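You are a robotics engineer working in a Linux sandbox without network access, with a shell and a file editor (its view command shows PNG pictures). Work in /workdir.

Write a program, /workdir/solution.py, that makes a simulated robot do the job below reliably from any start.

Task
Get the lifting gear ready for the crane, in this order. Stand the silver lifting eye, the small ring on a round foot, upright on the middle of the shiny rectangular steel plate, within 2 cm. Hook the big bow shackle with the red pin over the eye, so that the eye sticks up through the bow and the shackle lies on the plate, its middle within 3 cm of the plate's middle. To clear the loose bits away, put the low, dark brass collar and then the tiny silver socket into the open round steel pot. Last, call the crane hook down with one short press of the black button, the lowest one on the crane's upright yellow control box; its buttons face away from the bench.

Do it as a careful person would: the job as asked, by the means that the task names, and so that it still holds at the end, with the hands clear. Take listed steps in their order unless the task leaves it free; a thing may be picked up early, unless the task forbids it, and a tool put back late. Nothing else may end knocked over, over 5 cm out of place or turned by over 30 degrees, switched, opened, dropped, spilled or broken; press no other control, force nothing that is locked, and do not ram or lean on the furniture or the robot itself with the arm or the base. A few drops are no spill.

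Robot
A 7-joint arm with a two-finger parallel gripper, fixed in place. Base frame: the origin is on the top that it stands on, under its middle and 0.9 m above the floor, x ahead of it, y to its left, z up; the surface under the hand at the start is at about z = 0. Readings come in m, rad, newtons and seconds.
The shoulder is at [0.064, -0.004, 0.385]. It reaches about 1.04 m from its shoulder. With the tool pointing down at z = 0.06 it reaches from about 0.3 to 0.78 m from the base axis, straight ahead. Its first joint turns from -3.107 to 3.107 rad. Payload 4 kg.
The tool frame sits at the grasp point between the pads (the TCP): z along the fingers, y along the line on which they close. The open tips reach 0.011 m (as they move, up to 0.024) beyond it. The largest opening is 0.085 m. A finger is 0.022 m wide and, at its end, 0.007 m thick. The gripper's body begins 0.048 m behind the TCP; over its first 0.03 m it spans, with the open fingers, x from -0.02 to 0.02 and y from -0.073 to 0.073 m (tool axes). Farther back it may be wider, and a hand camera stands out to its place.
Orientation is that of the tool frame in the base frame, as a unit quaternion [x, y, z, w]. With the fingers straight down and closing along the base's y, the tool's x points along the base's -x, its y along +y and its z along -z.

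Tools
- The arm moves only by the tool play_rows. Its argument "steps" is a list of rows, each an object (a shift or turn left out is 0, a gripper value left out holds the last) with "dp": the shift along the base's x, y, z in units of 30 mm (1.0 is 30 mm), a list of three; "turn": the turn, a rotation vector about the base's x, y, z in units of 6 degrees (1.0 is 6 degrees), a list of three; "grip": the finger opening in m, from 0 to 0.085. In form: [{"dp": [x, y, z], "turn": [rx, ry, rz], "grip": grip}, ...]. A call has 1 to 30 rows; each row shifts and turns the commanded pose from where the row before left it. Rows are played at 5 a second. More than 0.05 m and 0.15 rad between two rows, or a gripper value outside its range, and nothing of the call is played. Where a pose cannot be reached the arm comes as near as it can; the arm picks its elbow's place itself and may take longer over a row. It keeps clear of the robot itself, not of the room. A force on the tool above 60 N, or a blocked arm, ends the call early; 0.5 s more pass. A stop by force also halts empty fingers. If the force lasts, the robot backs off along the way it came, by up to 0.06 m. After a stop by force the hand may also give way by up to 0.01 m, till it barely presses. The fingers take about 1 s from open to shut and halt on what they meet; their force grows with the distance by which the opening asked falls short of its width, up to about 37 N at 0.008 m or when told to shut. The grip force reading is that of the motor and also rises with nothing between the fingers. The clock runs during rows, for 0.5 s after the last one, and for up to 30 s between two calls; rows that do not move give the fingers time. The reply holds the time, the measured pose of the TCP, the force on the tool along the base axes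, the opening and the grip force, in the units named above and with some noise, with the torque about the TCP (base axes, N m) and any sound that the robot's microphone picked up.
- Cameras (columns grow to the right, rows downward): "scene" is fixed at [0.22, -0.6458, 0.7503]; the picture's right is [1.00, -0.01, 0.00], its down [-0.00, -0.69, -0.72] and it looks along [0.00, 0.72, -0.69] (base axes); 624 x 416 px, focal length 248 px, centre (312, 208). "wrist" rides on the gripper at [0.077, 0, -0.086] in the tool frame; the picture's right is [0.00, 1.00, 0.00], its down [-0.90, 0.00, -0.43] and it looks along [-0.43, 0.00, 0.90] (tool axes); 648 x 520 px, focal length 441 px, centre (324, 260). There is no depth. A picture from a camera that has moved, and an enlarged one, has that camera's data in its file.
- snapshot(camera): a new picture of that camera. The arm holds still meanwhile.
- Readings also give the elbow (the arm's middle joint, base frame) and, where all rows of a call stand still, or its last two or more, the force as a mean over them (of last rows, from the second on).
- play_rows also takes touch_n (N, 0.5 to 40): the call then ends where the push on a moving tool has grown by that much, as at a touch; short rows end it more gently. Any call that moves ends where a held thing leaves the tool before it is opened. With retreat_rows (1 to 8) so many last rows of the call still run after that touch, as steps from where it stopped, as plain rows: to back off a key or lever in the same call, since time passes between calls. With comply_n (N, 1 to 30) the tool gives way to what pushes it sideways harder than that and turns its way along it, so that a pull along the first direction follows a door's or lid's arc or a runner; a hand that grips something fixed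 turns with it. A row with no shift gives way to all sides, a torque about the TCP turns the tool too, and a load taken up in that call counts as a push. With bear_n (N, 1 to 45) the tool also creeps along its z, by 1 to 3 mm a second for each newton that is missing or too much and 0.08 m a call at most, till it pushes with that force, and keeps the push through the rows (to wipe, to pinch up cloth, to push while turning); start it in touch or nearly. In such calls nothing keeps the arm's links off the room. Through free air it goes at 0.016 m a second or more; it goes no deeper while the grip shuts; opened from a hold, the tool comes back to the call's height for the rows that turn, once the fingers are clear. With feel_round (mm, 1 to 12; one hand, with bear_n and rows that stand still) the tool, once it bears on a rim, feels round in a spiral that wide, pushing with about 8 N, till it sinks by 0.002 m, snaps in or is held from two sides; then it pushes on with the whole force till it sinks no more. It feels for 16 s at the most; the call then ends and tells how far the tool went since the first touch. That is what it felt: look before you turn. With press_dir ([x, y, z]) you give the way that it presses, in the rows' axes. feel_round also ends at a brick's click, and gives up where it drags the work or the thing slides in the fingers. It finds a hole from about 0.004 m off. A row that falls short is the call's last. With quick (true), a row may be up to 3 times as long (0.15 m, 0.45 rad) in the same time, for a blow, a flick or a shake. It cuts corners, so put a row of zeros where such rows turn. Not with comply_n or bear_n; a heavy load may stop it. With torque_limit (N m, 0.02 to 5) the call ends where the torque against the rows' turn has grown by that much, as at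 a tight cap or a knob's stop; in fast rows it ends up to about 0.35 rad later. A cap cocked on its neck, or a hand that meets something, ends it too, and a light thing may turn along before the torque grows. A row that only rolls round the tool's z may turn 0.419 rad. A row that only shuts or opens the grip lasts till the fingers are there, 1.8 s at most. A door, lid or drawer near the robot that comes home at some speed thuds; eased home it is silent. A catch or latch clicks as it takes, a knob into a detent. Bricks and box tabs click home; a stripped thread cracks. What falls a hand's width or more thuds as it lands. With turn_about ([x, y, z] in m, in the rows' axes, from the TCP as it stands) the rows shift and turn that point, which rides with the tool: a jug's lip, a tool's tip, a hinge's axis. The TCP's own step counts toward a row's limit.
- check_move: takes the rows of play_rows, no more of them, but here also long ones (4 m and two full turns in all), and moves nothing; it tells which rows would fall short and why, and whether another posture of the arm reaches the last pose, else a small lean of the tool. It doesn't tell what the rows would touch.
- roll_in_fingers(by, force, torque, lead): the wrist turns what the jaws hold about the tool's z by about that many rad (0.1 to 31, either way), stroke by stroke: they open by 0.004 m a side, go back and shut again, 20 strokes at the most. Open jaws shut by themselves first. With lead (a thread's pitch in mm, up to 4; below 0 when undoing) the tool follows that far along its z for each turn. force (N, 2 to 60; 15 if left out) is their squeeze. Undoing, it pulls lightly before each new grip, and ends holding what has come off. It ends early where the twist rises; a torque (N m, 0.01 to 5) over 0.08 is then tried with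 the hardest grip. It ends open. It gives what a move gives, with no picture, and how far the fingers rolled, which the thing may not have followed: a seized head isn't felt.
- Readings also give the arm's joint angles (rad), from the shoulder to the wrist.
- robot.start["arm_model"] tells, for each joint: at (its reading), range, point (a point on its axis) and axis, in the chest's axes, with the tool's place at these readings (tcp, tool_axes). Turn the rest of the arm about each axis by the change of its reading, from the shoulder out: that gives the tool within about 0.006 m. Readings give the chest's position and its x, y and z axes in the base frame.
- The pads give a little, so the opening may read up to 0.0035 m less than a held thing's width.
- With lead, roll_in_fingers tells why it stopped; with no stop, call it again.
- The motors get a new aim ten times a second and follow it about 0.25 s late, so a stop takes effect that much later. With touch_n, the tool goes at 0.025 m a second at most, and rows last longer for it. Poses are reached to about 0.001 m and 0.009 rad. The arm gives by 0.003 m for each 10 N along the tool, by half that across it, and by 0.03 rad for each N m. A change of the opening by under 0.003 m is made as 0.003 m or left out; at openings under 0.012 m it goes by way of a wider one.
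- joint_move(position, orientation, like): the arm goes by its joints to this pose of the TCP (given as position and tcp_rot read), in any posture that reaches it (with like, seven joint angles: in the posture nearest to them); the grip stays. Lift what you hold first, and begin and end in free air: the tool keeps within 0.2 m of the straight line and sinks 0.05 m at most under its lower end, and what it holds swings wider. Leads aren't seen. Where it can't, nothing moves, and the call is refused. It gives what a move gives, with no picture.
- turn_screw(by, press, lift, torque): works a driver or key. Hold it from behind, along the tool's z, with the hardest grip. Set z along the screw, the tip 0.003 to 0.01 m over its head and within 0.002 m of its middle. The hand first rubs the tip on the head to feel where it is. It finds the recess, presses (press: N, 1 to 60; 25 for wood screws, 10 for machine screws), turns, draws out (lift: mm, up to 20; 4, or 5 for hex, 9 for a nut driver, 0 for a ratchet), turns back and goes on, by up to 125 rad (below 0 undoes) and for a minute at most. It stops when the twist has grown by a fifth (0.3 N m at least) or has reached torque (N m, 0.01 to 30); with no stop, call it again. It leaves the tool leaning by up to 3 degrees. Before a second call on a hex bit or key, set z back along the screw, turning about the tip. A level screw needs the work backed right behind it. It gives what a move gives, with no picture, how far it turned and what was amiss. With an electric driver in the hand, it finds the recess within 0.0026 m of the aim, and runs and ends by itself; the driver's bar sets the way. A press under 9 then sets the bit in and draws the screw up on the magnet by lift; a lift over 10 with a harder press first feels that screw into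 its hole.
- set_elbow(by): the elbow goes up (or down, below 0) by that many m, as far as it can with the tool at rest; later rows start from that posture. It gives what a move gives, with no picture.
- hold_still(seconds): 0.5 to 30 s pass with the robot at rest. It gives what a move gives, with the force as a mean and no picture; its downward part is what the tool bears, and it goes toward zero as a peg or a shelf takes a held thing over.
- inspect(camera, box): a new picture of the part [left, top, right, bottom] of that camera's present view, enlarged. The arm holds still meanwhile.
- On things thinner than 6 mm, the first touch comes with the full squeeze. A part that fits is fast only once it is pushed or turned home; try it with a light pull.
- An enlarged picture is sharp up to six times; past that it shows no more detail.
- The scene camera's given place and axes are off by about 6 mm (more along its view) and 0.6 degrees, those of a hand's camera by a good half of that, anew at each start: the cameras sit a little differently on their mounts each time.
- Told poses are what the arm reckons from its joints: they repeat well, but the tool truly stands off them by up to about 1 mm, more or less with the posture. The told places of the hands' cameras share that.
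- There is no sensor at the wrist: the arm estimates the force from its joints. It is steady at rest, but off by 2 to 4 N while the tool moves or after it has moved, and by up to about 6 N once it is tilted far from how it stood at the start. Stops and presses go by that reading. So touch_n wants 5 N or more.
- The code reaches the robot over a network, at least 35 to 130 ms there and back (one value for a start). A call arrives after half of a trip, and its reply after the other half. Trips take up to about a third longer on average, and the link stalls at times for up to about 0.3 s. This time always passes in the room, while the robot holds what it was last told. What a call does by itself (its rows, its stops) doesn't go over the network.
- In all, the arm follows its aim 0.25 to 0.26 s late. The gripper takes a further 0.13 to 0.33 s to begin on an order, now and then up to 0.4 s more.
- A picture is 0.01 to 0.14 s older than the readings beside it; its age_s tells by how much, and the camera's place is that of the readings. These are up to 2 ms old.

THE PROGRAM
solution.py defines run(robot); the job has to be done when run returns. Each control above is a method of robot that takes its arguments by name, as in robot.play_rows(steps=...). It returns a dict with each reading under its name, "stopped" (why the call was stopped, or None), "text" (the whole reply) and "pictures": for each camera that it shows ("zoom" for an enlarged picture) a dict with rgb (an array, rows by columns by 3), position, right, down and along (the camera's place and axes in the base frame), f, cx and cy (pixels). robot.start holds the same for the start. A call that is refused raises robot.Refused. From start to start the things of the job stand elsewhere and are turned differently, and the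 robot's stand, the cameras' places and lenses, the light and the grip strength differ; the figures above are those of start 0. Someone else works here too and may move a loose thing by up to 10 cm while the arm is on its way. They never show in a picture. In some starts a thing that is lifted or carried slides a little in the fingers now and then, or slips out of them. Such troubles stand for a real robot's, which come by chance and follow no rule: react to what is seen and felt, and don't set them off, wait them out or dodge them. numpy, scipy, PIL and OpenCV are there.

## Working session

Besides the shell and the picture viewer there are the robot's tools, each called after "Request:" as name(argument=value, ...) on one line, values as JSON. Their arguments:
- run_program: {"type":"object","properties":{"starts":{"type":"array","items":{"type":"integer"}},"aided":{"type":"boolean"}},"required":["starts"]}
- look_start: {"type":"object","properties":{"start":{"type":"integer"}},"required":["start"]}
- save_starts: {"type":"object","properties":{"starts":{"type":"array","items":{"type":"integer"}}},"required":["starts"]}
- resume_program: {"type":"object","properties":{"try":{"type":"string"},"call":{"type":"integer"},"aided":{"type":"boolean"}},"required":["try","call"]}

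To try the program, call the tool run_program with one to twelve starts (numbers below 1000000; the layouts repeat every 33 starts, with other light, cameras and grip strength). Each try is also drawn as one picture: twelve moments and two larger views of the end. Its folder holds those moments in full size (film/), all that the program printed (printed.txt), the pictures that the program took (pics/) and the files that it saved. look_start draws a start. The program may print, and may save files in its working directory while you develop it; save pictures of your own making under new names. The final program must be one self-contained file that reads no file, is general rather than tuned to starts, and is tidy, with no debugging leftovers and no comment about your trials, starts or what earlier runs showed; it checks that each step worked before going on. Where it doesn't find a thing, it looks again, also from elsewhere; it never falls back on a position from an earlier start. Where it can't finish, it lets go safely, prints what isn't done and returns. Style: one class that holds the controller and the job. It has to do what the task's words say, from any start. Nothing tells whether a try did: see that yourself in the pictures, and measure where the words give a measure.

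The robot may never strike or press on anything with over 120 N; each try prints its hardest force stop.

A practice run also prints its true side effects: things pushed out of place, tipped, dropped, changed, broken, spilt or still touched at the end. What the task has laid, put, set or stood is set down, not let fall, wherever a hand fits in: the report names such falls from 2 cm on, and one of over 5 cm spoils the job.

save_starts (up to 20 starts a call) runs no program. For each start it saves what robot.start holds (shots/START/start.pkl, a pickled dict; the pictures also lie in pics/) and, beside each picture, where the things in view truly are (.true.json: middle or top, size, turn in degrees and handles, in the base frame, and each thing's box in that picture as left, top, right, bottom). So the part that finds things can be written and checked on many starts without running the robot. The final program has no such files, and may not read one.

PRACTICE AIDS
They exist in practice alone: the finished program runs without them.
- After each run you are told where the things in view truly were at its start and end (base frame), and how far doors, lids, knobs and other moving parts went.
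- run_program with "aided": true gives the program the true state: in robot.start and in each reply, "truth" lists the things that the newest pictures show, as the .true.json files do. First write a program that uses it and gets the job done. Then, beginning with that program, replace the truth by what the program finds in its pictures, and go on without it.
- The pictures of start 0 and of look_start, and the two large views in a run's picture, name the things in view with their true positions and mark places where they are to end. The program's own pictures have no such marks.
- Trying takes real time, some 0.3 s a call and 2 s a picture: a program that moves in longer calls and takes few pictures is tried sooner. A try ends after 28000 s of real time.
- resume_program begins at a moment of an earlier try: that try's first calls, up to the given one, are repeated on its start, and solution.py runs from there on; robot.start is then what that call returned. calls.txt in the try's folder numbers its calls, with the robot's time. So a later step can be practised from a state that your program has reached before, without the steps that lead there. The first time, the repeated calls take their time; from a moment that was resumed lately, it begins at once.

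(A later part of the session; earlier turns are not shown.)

View /workdir/view/m.png

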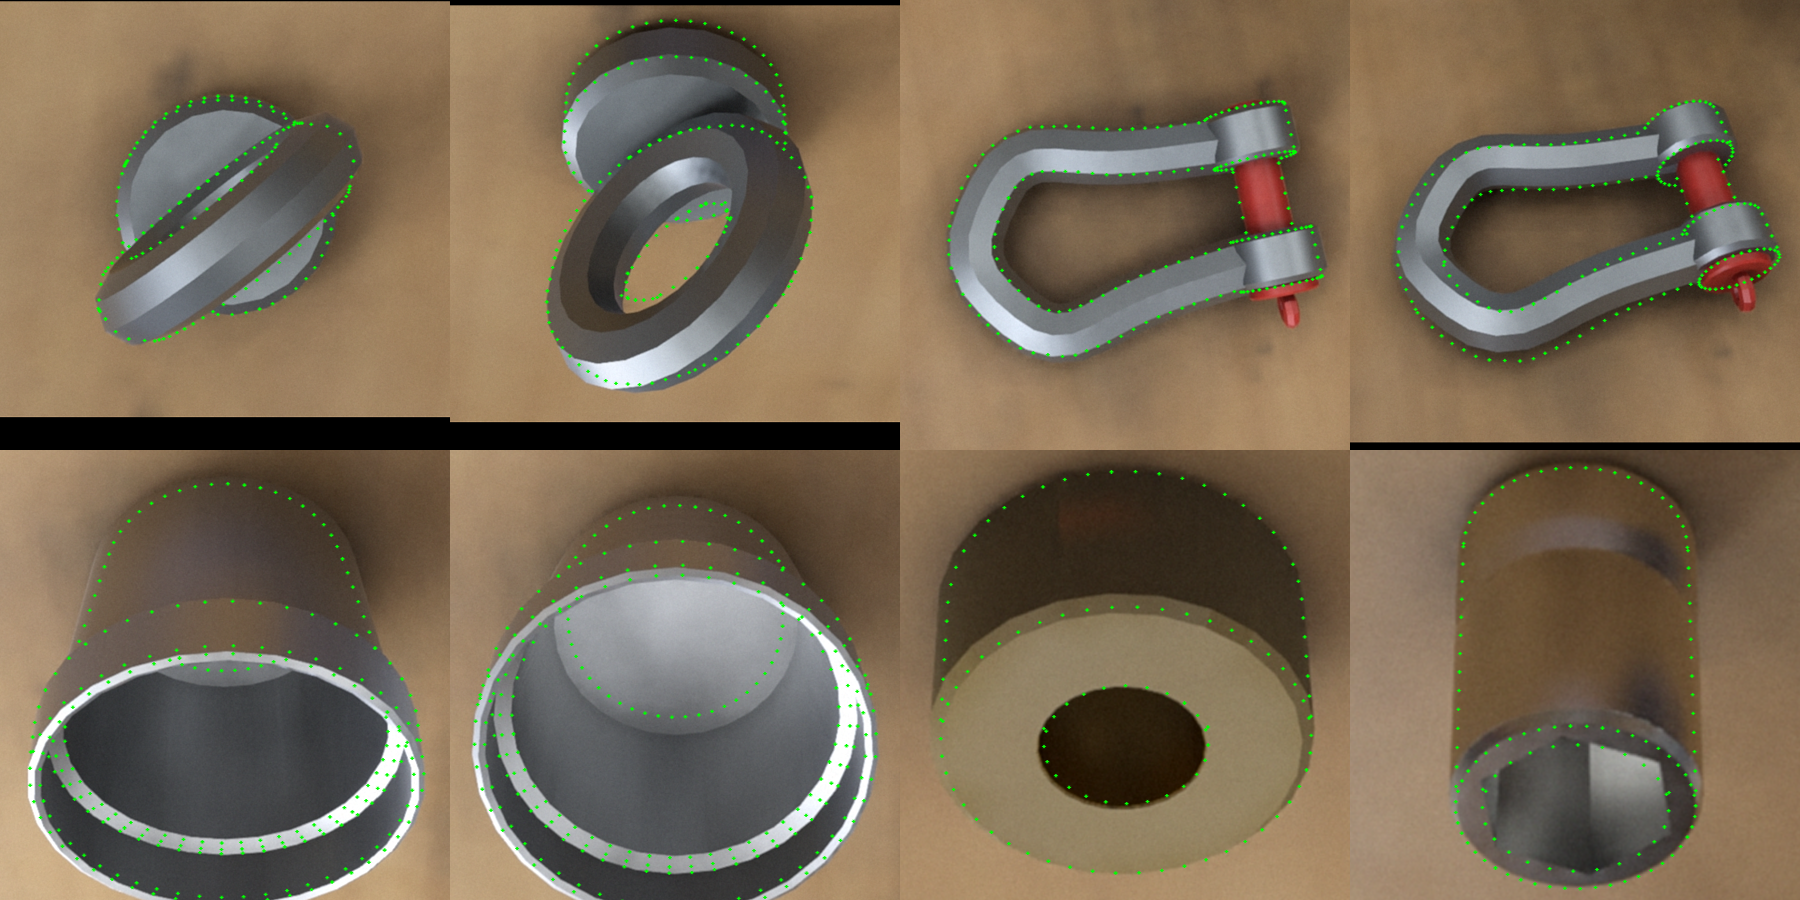

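```bash
cd /workdir; ls; ls dev runs; cat dev/p1_geometry.py
```

```text
data.py
dev
exlib.py
ikfit.py
m2.py
m3.py
meas.py
mont.py
notes.txt
off.py
pics
runs
shots
showlog.py
solution.py
start0
truth.py
view
vis.py
dev:
aid.py
p1_geometry.py
p2_models.py
p2_vision.py
p3_job.py
p4_steps.py
probe.py

runs:
003_start0
004_start11
005_start28
006_start11
007_start11
007_start28
008_start11
008_start13
008_start16
008_start21
008_start27
008_start32
008_start5
008_start9
009_start11
010_start0
010_start1
010_start10
010_start12
010_start13
010_start2
010_start3
010_start4
010_start5
010_start7
010_start8
010_start9
011_start32
"""Gets the lifting gear ready for the crane.

Things are found by fitting their outlines to camera pictures. Every hand pose and every
way between two poses is chosen for reach and for clearance from what has been seen.
Poses are 4 x 4 matrices in the base frame; lengths are in metres, angles in radians.
"""
from types import SimpleNamespace

import cv2
import numpy as np
from scipy.spatial.transform import Rotation

UP = np.array([0.0, 0.0, 1.0])

# The arm and the hand.
SHOULDER = np.array([0.06, 0.0, 0.385])
WRIST_TO_TCP = 0.3095
WRIST_SPAN = (0.247, 0.715)
JOINT_MARGINS = np.array([0.1, 0.1, 0.1, 0.0, 0.15, 0.08, 0.15])
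ARM_RADIUS = 0.06
CAMERA_PLACE = np.array([0.077, 0.0, -0.086])
CAMERA_AXES = np.array([[0.0, 1.0, 0.0], [-0.9025, 0.0, -0.4307], [-0.4307, 0.0, 0.9025]]).T
OPEN = 0.085
CARRY_HEIGHT = 0.04
POLAR_WEIGHTS = np.array([0.5, 1, 1, 0.12, 0.25, 0.25])
TUCKED = ([0.2, 0.12, -1, -0.2, -0.3], [0.4, 0.3, 1, 0.2, 0.3])
POLAR_SCATTER = np.array([0.35, 0.18, 0.12, 0.6, 0.45, 0.45])
ROW_SHIFT, ROW_TURN, ROWS_PER_CALL = 0.03, np.radians(6), 30


# ---------------------------------------------------------------- poses

def level(angle):
    """Level unit vectors that point at the given angles."""
    angle = np.asarray(angle, float)
    return np.stack([np.cos(angle), np.sin(angle), np.zeros_like(angle)], -1)


def bearing(vector):
    return np.arctan2(vector[..., 1], vector[..., 0])


def wrapped(angle, period=2 * np.pi):
    return (angle + period / 2) % period - period / 2


def length(vector):
    return np.sqrt(np.einsum('...i,...i', vector, vector))


def unit(vector):
    return vector / np.maximum(length(vector), 1e-9)[..., None]


def rotation(vector):
    vector = np.array(vector, float)
    return Rotation.from_rotvec(vector.reshape(-1, 3)).as_matrix().reshape(vector.shape + (3,))


def pose(place, axes=np.eye(3)):
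    place = np.asarray(place, float)
    result = np.zeros(np.broadcast_shapes(place.shape[:-1], axes.shape[:-2]) + (4, 4))
    result[..., :3, :3], result[..., :3, 3], result[..., 3, 3] = axes, place, 1
    return result


def upright(place, yaw):
    return pose(place, rotation(np.asarray(yaw, float)[..., None] * UP))


def place_of(frame):
    return frame[..., :3, 3]


def yaw_of(frame):
    return bearing(frame[..., :3, 0])


def carried(frame, points):
    """Points given in a frame, or in each of many frames, in the base frame."""
    points = np.asarray(points, float)
    if points.ndim == 1:
        return frame[..., :3, :3] @ points + place_of(frame)
    return points @ np.swapaxes(frame[..., :3, :3], -1, -2) + frame[..., None, :3, 3]


def shifted(frame, by):
    return pose(place_of(frame) + by, frame[..., :3, :3])


def gap(first, second):
    """Level distance between two frames."""
    return length(place_of(first)[:2] - place_of(second)[:2])


def hand_axes(side, pitch, roll):
    """The camera stands out toward side; the fingers lean by pitch that way, by roll to its left."""
    ahead, left = level(side), level(side + np.pi / 2)
    lean = np.asarray(pitch)[..., None] * ahead + np.asarray(roll)[..., None] * left
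    return rotation(np.cross(lean, UP)) @ np.stack([ahead, -left, np.zeros_like(ahead) - UP], -1)


def to_polar(hands):
    """Azimuth, radius, height, twist, outward lean and sideways lean of hand poses."""
    out, fingers = place_of(hands) - SHOULDER * [1, 1, 0], hands[..., :3, 2]
    azimuth = bearing(out)
    lean = unit(fingers * [1, 1, 0]) * np.arccos(np.clip(-fingers[..., 2:], -1, 1))
    side = yaw_of(rotation(-np.cross(lean, UP)) @ hands[..., :3, :3])
    return np.stack([azimuth, length(out[..., :2]), out[..., 2], wrapped(side - azimuth),
                     (lean * level(azimuth)).sum(-1), (lean * level(azimuth + np.pi / 2)).sum(-1)], -1)


def from_polar(polar):
    azimuth, radius, height, twist, outward, sideways = np.moveaxis(polar, -1, 0)
    place = SHOULDER * [1, 1, 0] + level(azimuth) * radius[..., None] + UP * height[..., None]
    cos, sin = np.cos(twist), np.sin(twist)
    return pose(place, hand_axes(azimuth + twist, outward * cos + sideways * sin,
                                 sideways * cos - outward * sin))


def between(starts, ends, count):
    """Hand poses at even steps from each start (left out) to its end, both given in polar form."""
    share = np.linspace(0, 1, count + 1)[1:, None]
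    return from_polar(starts[..., None, :] + share * (ends - starts)[..., None, :])


def search(cost, low, high, count=250, rounds=7):
    """Minimises a cost over a box of parameters by sampling ever closer around the best ones."""
    random = np.random.default_rng(0)
    low, high = np.array(low, float), np.array(high, float)
    pool = np.vstack([(low + high) / 2, random.uniform(low, high, (3 * count, len(low)))])
    values = cost(pool)
    for step in range(rounds):
        best = np.argsort(values)[:max(3, int(count * 0.12 * 0.7 ** step))]
        spread = (high - low) * 0.12 * 0.6 ** step
        fresh = pool[random.choice(best, count)] + random.normal(size=(count, len(low))) * spread
        fresh = np.clip(fresh, low, high)
        pool, values = np.vstack([pool[best], fresh]), np.hstack([values[best], cost(fresh)])
    return pool[np.argmin(values)]


# ---------------------------------------------------------------- the robot's body

def tip_depth(opening):
    """How far the finger tips reach beyond the TCP."""
    return np.interp(opening, [0, 0.034, 0.06, 0.076, OPEN], [0.024, 0.023, 0.019, 0.0145, 0.011])


def hand_balls(opening):
    """Balls (x, y, z, radius) that fill the hand, in the tool frame."""
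    pad, tip = opening * 500, tip_depth(opening) * 1000
    joint = np.array([9, pad + 25, tip - 50, 6])
    knuckle = np.array([7, 60, -63 - 22 * opening / OPEN, 8])
    finger = [(7, pad + 4, tip - 4, 4), (6, pad + 7, tip - 13, 6), (6, pad + 7, tip - 28, 6),
              (10, pad + 10, tip - 43, 8)]
    finger += [joint + share * (knuckle - joint) for share in (0, 0.2, 0.45, 1)]
    fingers = [np.array(finger) * [x, y, 1, 1] for x in (-1, 1) for y in (-1, 1)]
    body = [(0, -15, -68, 21), (0, 15, -68, 21), (0, 0, -110, 40), (0, 0, -160, 48), (0, 0, -210, 47),
            (0, 0, -260, 47), (0, 0, -310, 55), (83, 0, -99, 22), (52, 0, -118, 14), (-40, 0, -100, 22),
            (52, -25, -165, 24), (52, 25, -165, 24)]
    return np.vstack(fingers + [body]) / 1000


def arm_at(model, angles):
    """For each set of joint angles: the joints' places, their axes and the hand's pose."""
    frame, places, axes = pose(np.zeros((len(angles), 3)) + model.chest), [], []
    for point, axis, change in zip(model.points, model.axes, (angles - model.angles).T):
        places.append(carried(frame, point))
        axes.append(frame[:, :3, :3] @ axis)
        turn = rotation(change[:, None] * axis)
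        frame = frame @ pose(point - turn @ point, turn)
    return np.stack(places, 1), np.stack(axes, 1), frame @ model.hand


def postures(model, angles, hands):
    """The joint angles and places that the arm passes through when it follows each row of poses."""
    all_angles, all_places = [], []
    places, axes, hand = arm_at(model, angles)
    for goal in np.moveaxis(hands, 1, 0):
        effect = np.concatenate([np.cross(axes, place_of(hand)[:, None] - places), axes], -1)
        turn = np.cross(hand[:, :3, :3], goal[:, :3, :3], axis=1).sum(-1) / 2
        error = np.concatenate([place_of(goal) - place_of(hand), turn], -1)[..., None]
        change = effect @ np.linalg.solve(np.swapaxes(effect, 1, 2) @ effect + 2e-5 * np.eye(6), error)
        angles = angles + np.clip(change[..., 0], -0.7, 0.7)
        places, axes, hand = arm_at(model, angles)
        all_angles.append(angles)
        all_places.append(places)
    return np.stack(all_angles, 1), np.stack(all_places, 1)


def block(frame, xs, ys, zs, rounding=0.0):
    """An upright obstacle with rounded corners, as a function that gives the distance from it."""
    middle = carried(frame, [np.mean(xs), np.mean(ys), np.mean(zs)])
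    half = np.array([np.ptp(xs), np.ptp(ys), np.ptp(zs)]) / 2 - [rounding, rounding, 0]

    def distance(points):
        local = abs((points - middle) @ frame[:3, :3]) - half
        return joined(joined(local[..., 0], local[..., 1]) - rounding, local[..., 2])

    return distance


def joined(first, second):
    """Signed distance from a body, given those from it in two directions at right angles."""
    outside = np.sqrt(np.maximum(first, 0) ** 2 + np.maximum(second, 0) ** 2)
    return outside + np.minimum(np.maximum(first, second), 0)
```

```bash
cd /workdir; cat dev/p2_models.py dev/p2_vision.py
```

```text
# ---------------------------------------------------------------- shapes

def skin(rings):
    """Triangles, in metres, that join successive closed rings of points given in millimetres."""
    rings = np.array(rings, float) / 1000
    lower, upper = rings[:-1], rings[1:]
    lower_next, upper_next = np.roll(lower, -1, 1), np.roll(upper, -1, 1)
    triangles = np.concatenate([np.stack([lower, lower_next, upper_next], -2),
                                np.stack([lower, upper_next, upper], -2)]).reshape(-1, 3, 3)
    return triangles[length(face_normals(triangles)) > 0.5]


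def face_normals(mesh):
    normals = np.cross(mesh[:, 1] - mesh[:, 0], mesh[:, 2] - mesh[:, 0])
    return unit(normals * 1e6)


def turned(profile, frame=np.eye(4), sides=24):
    """A body of revolution about a frame's z, from its profile of (radius, height)."""
    circle = level(np.arange(sides) * 2 * np.pi / sides)
    return carried(frame, skin([radius * circle + height * UP for radius, height in profile]))


def bar(path, width):
    """An eight-sided bar bent along a level path of (x, y)."""
    path = np.column_stack([path, np.zeros(len(path))])
    left = np.cross(UP, unit(np.gradient(path, axis=0)))
    angles = (np.arange(8)[:, None] + 0.5) * np.pi / 4
    return skin([middle + 0.541 * width * (np.cos(angles) * side + np.sin(angles) * UP)
                 for middle, side in zip(path, left)])


def slab(xs, ys, zs):
    corners = np.array([(xs[0], ys[0], 0), (xs[1], ys[0], 0), (xs[1], ys[1], 0), (xs[0], ys[1], 0)])
    middle = np.zeros((4, 3)) + corners.mean(0)
    return skin([middle + zs[0] * UP, corners + zs[0] * UP, corners + zs[1] * UP, middle + zs[1] * UP])


def on_edge(place, angle=np.pi / 2):
    """A frame tipped about its x, so that its z points toward -y."""
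    return pose(place, rotation([angle, 0, 0]))


def shackle_mesh():
    half = [(-52, 24), (-30, 26), (-10, 29), (6, 34), (22, 37), (34, 33), (43, 24), (50, 13)]
    bow = bar([(x, -y) for x, y in half] + [(53, 0)] + half[::-1], 17)
    across = on_edge([-0.063, 0, 0])
    ears = [turned([(0, y - 9.7), (16, y - 9.7), (16, y + 9.7), (0, y + 9.7)], across, 16) for y in (-24.3, 24.3)]
    pin = turned([(9, -15), (9, 15)], across, 16)
    return carried(pose([0, 0, 0.0125], rotation([0, 0.055, 0])), np.concatenate([bow, pin] + ears))


def eye_mesh():
    ring = bar(18.5 * level(np.linspace(0, 2.2 * np.pi, 23) + 1.4 * np.pi)[:, :2], 13)
    foot = turned([(0, 0), (20, 0), (20, 10), (0, 10)])
    return np.concatenate([foot, carried(on_edge([0, 0, 0.037]), ring)])


def shape(*meshes, spacing=0.003, rests=(), width=0.0, rounding=0.0):
    """A body with its edges cut into short pieces.

    rests: the ways it can lie, each with the turn after which it looks the same.
    width: the opening that holds it.
    """
    mesh = np.concatenate(meshes)
    starts, ends = mesh.reshape(-1, 3), np.roll(mesh, -1, 1).reshape(-1, 3)
    _, first, twins = np.unique(np.round((starts + ends) * 1e5 + 0.123), axis=0,
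                                return_index=True, return_inverse=True)
    second = np.zeros_like(first)
    second[twins.ravel()] = np.arange(len(starts))
    faces = face_normals(mesh)[np.stack([first, second], 1) // 3]
    folds = (faces[:, 0] * faces[:, 1]).sum(-1)
    spans = (ends - starts)[first]
    pieces = np.ceil(length(spans) / spacing).astype(int) * (folds < 0.9999)
    edge = np.repeat(np.arange(len(first)), pieces)
    share = np.concatenate([(np.arange(count) + 0.5) / count for count in pieces if count])
    directions = np.array(np.meshgrid(*[[-1.0, 0.01, 1.0]] * 3)).reshape(3, -1)
    return SimpleNamespace(
        mesh=mesh, points=starts[first][edge] + share[:, None] * spans[edge], spans=spans[edge] / pieces[edge, None],
        faces=faces[edge], sharp=folds[edge] < 0.5, hull=starts[np.unique((starts @ directions).argmax(0))],
        middle=(starts.min(0) + starts.max(0)) / 2, size=np.ptp(starts, axis=0),
        rests=rests, width=width, rounding=rounding)


STANDING = np.eye(4)
THINGS = {
    'plate': shape(slab((-100, 100), (-70, 70), (0, 20)), spacing=0.008, rests=[(STANDING, np.pi)]),
    'pot': shape(turned([(0, 0), (35, 0), (45, 65), (49.5, 65), (49.5, 80), (47, 80), (47, 65), (42, 65),
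                         (32, 6), (0, 6)]), spacing=0.007, rests=[(STANDING, 0)], rounding=0.049),
    'shackle': shape(shackle_mesh(), spacing=0.006, rests=[(STANDING, 2 * np.pi)], width=0.076, rounding=0.02),
    'eye': shape(eye_mesh(), rests=[(STANDING, np.pi), (on_edge([0, 0.03, 0.0225], 1.815), 2 * np.pi)],
                 width=0.013, rounding=0.019),
    'collar': shape(turned([(8, 0), (18, 0), (18, 20), (8, 20), (8, 0)]),
                    rests=[(STANDING, 0), (on_edge([0, 0.01, 0.017]), np.pi)], width=0.034, rounding=0.017),
    'socket': shape(turned([(7, 0), (9, 0), (9, 28), (7, 28), (7, 0)]), spacing=0.002,
                    rests=[(STANDING, 0), (on_edge([0, 0.014, 0.009]), np.pi)], width=0.018, rounding=0.008),
}
PLATE_TOP = 0.02
PADS = shape(*[slab((-11, 11), ys, (-26.5, 11)) for ys in ((-49.5, -42.5), (42.5, 49.5))], spacing=0.002)

# The crane, in the frame of its control box: x along the bench's edge, y onto the bench.
CRANE = {
    'box': ((-0.036, 0.036), (0.005, 0.066), (0.095, 0.375), 0.01),
    'post': ((-0.02, 0.02), (0.06, 0.087), (-0.1, 0.32)),
    'button': ((-0.015, 0.015), (-0.007, 0.01), (0.145, 0.175)),
    'other button': ((-0.017, 0.017), (-0.008, 0.01), (0.213, 0.247)),
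    'stop': ((-0.024, 0.024), (-0.04, 0.01), (0.286, 0.334)),
    'cable': ((-0.03, 0.03), (-0.5, 0.05), (0.34, 0.9)),
    'hook': ((-0.26, 0.0), (0.01, 0.12), (0.7, 1.5)),
}
BUTTON = np.array([0.0, -0.006, 0.16])


# ---------------------------------------------------------------- pictures

def picture_from(told, correction=np.zeros(3)):
    """A picture with its camera; the correction shifts the camera along its own axes."""
    axes = np.column_stack([told['right'], told['down'], told['along']])
    return SimpleNamespace(
        rgb=told['rgb'], logs=np.log(told['rgb'].astype(np.float32) + 12), axes=axes,
        place=told['position'] + axes @ correction, focus=told['f'], centre=np.array([told['cx'], told['cy']]) - 0.5,
        size=np.array(told['rgb'].shape[1::-1]), clear=np.ones(told['rgb'].shape[:2], np.uint8), fields={})


def pixels_of(picture, points):
    seen = (points - picture.place) @ picture.axes
    return picture.centre + picture.focus * seen[..., :2] / np.maximum(seen[..., 2:], 0.01)


def points_at(picture, pixels, height):
    """Where the rays through these pixels reach a height."""
    flat = (np.asarray(pixels, float) - picture.centre) / picture.focus
    rays = flat @ picture.axes[:, :2].T + picture.axes[:, 2]
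    return picture.place + rays * (height - picture.place[2]) / rays[..., 2:]


def zoom_at(picture, point):
    """Pixels per metre at a point."""
    return picture.focus / max((point - picture.place) @ picture.axes[:, 2], 0.01)


def sample(image, pixels):
    """An image's values at any array of pixels; 0 outside it."""
    flat = pixels.reshape(-1, 2).astype(np.float32)
    rows = np.vstack([flat, np.zeros((-len(flat) % 512, 2), np.float32)]).reshape(-1, 512, 2)
    values = cv2.remap(image, rows, None, cv2.INTER_LINEAR).reshape(-1, *image.shape[2:])
    return values[:len(flat)].reshape(pixels.shape[:-1] + image.shape[2:])


def cover(picture, points, radius):
    """Marks what lies behind the hull of some balls as hidden."""
    if ((points - picture.place) @ picture.axes[:, 2]).min() > 0.02:
        hull = cv2.convexHull(pixels_of(picture, points).astype(np.int32))
        cv2.fillConvexPoly(picture.clear, hull, 0)
        cv2.polylines(picture.clear, [hull], True, 0, int(2 * radius * zoom_at(picture, points.mean(0))) + 1)


def edge_field(picture, blur):
    """The edges at a blur (in pixels): cosine and sine of twice their angle, and what is in view."""
    octave = max(0, round(2 * np.log2(blur)))
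    if octave not in picture.fields:
        size = np.maximum(picture.size / 2 ** (max(octave - 1, 0) / 2), 8).astype(int)
        sigma = 2 ** (min(octave, 1) / 2)
        smooth = cv2.GaussianBlur(cv2.resize(picture.logs, size, interpolation=cv2.INTER_AREA), None, sigma)
        right, down = (cv2.Scharr(smooth, cv2.CV_32F, *way) * (sigma / 32) for way in ((1, 0), (0, 1)))
        xx, xy, yy = (right * right).sum(-1), (right * down).sum(-1), (down * down).sum(-1)
        clear = cv2.erode(cv2.resize(picture.clear, size, interpolation=cv2.INTER_NEAREST), np.ones((5, 5)))
        field = np.dstack([xx - yy, 2 * xy]) / (xx + yy + EDGE_CONTRAST ** 2)[..., None]
        field = np.dstack([cv2.GaussianBlur(field, None, 0.6 * sigma), np.ones_like(xx)]) * clear[..., None]
        picture.fields[octave] = field, size / picture.size
    return picture.fields[octave]


def outline(picture, body, frame, screens=()):
    """Points on the edges that a body shows to the camera, with the edges' directions and weights."""
    camera = carried(np.linalg.inv(frame), picture.place)
    facing = np.einsum('efi,ei->ef', body.faces, body.points - camera) > 0
    rim = facing[:, 0] != facing[:, 1]
    chosen = np.flatnonzero(rim | body.sharp)
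    corners = np.concatenate([body.mesh] + [carried(np.linalg.inv(frame), mesh) for mesh in screens]) - camera
    rays = body.points[chosen] - camera
    sides = [rays @ np.cross(corners[:, k], corners[:, k - 1]).T for k in range(3)]
    normals = np.cross(corners[:, 1] - corners[:, 0], corners[:, 2] - corners[:, 0])
    depths = (normals * corners[:, 0]).sum(-1) / (rays @ normals.T + 1e-20)
    hit = (sides[0] * sides[1] > 0) & (sides[0] * sides[2] > 0) & (depths > 0)
    chosen = chosen[~(hit & (depths < 1 - 0.002 / length(rays)[:, None])).any(1)]
    points = body.points[chosen]
    steps = np.diff(pixels_of(picture, carried(frame, np.stack([points, points + body.spans[chosen]]))), axis=0)[0]
    weights = length(steps) * np.where(rim[chosen], 1, 0.6)
    doubled = 2 * bearing(steps) + np.pi
    return points, np.column_stack([np.cos(doubled), np.sin(doubled)]), weights / (weights.sum() + 1e-9)


def agreement(picture, edges, frames, blur):
    """How well the picture bears out these edges at each pose: about 1 if fully, 0 by chance."""
    points, directions, weights = edges
    field, scale = edge_field(picture, blur)
    found = sample(field, (pixels_of(picture, carried(frames, points)) + 0.5) * scale - 0.5)
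    score = found[..., 0] @ (directions[:, 0] * weights) + found[..., 1] @ (directions[:, 1] * weights)
    return score / np.maximum(found[..., 2] @ weights * 0.85 + 0.15, 0.6)


def fit(pictures, body, frame, play, blurs, axes=np.eye(3), screens=()):
    """Shifts and turns a body, by at most play along and about the axes, onto its edges in the pictures."""
    play = np.array(play, float)
    for blur in blurs:
        middle = carried(frame, body.middle)
        views = [(picture, outline(picture, body, frame, screens), blur * zoom_at(picture, middle))
                 for picture in pictures]

        def moved(changes):
            return pose(middle + changes[..., :3] @ axes.T, rotation(changes[..., 3:] @ axes.T)) @ pose(-middle) @ frame

        def cost(changes):
            frames = moved(changes)
            return -np.mean([agreement(picture, edges, frames, pixels) for picture, edges, pixels in views], 0)

        best = search(cost, -play, play, count=25 * np.count_nonzero(play), rounds=5)
        score, frame, play = -cost(best[None])[0], moved(best), play * 0.4
    return frame, score


def scan(picture, body, rest, period, places, step):
    """The best turn of a resting body at each of many places, with its score."""
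    yaws = np.arange(0, period + 1e-6, 2.2 * step / body.size.max())
    scores = np.zeros((len(places), len(yaws)))
    tile = np.unique(np.floor(places / (0.004 / body.size[2] + 0.05)), axis=0, return_inverse=True)[1].ravel()
    for members in (np.flatnonzero(tile == index) for index in np.unique(tile)):
        middle = places[members].mean(0)
        blur = 0.6 * step * zoom_at(picture, middle)
        for column, turn in enumerate(upright(np.zeros(3), yaws) @ rest):
            points, directions, weights = outline(picture, body, shifted(turn, middle))
            few = slice(None, None, len(points) // 70 + 1)
            edges = points[few], directions[few], weights[few] / (weights[few].sum() + 1e-9)
            scores[members, column] = agreement(picture, edges, shifted(turn, places[members]), blur)
    return yaws[scores.argmax(1)], scores.max(1)


EDGE_CONTRAST = 0.025
```

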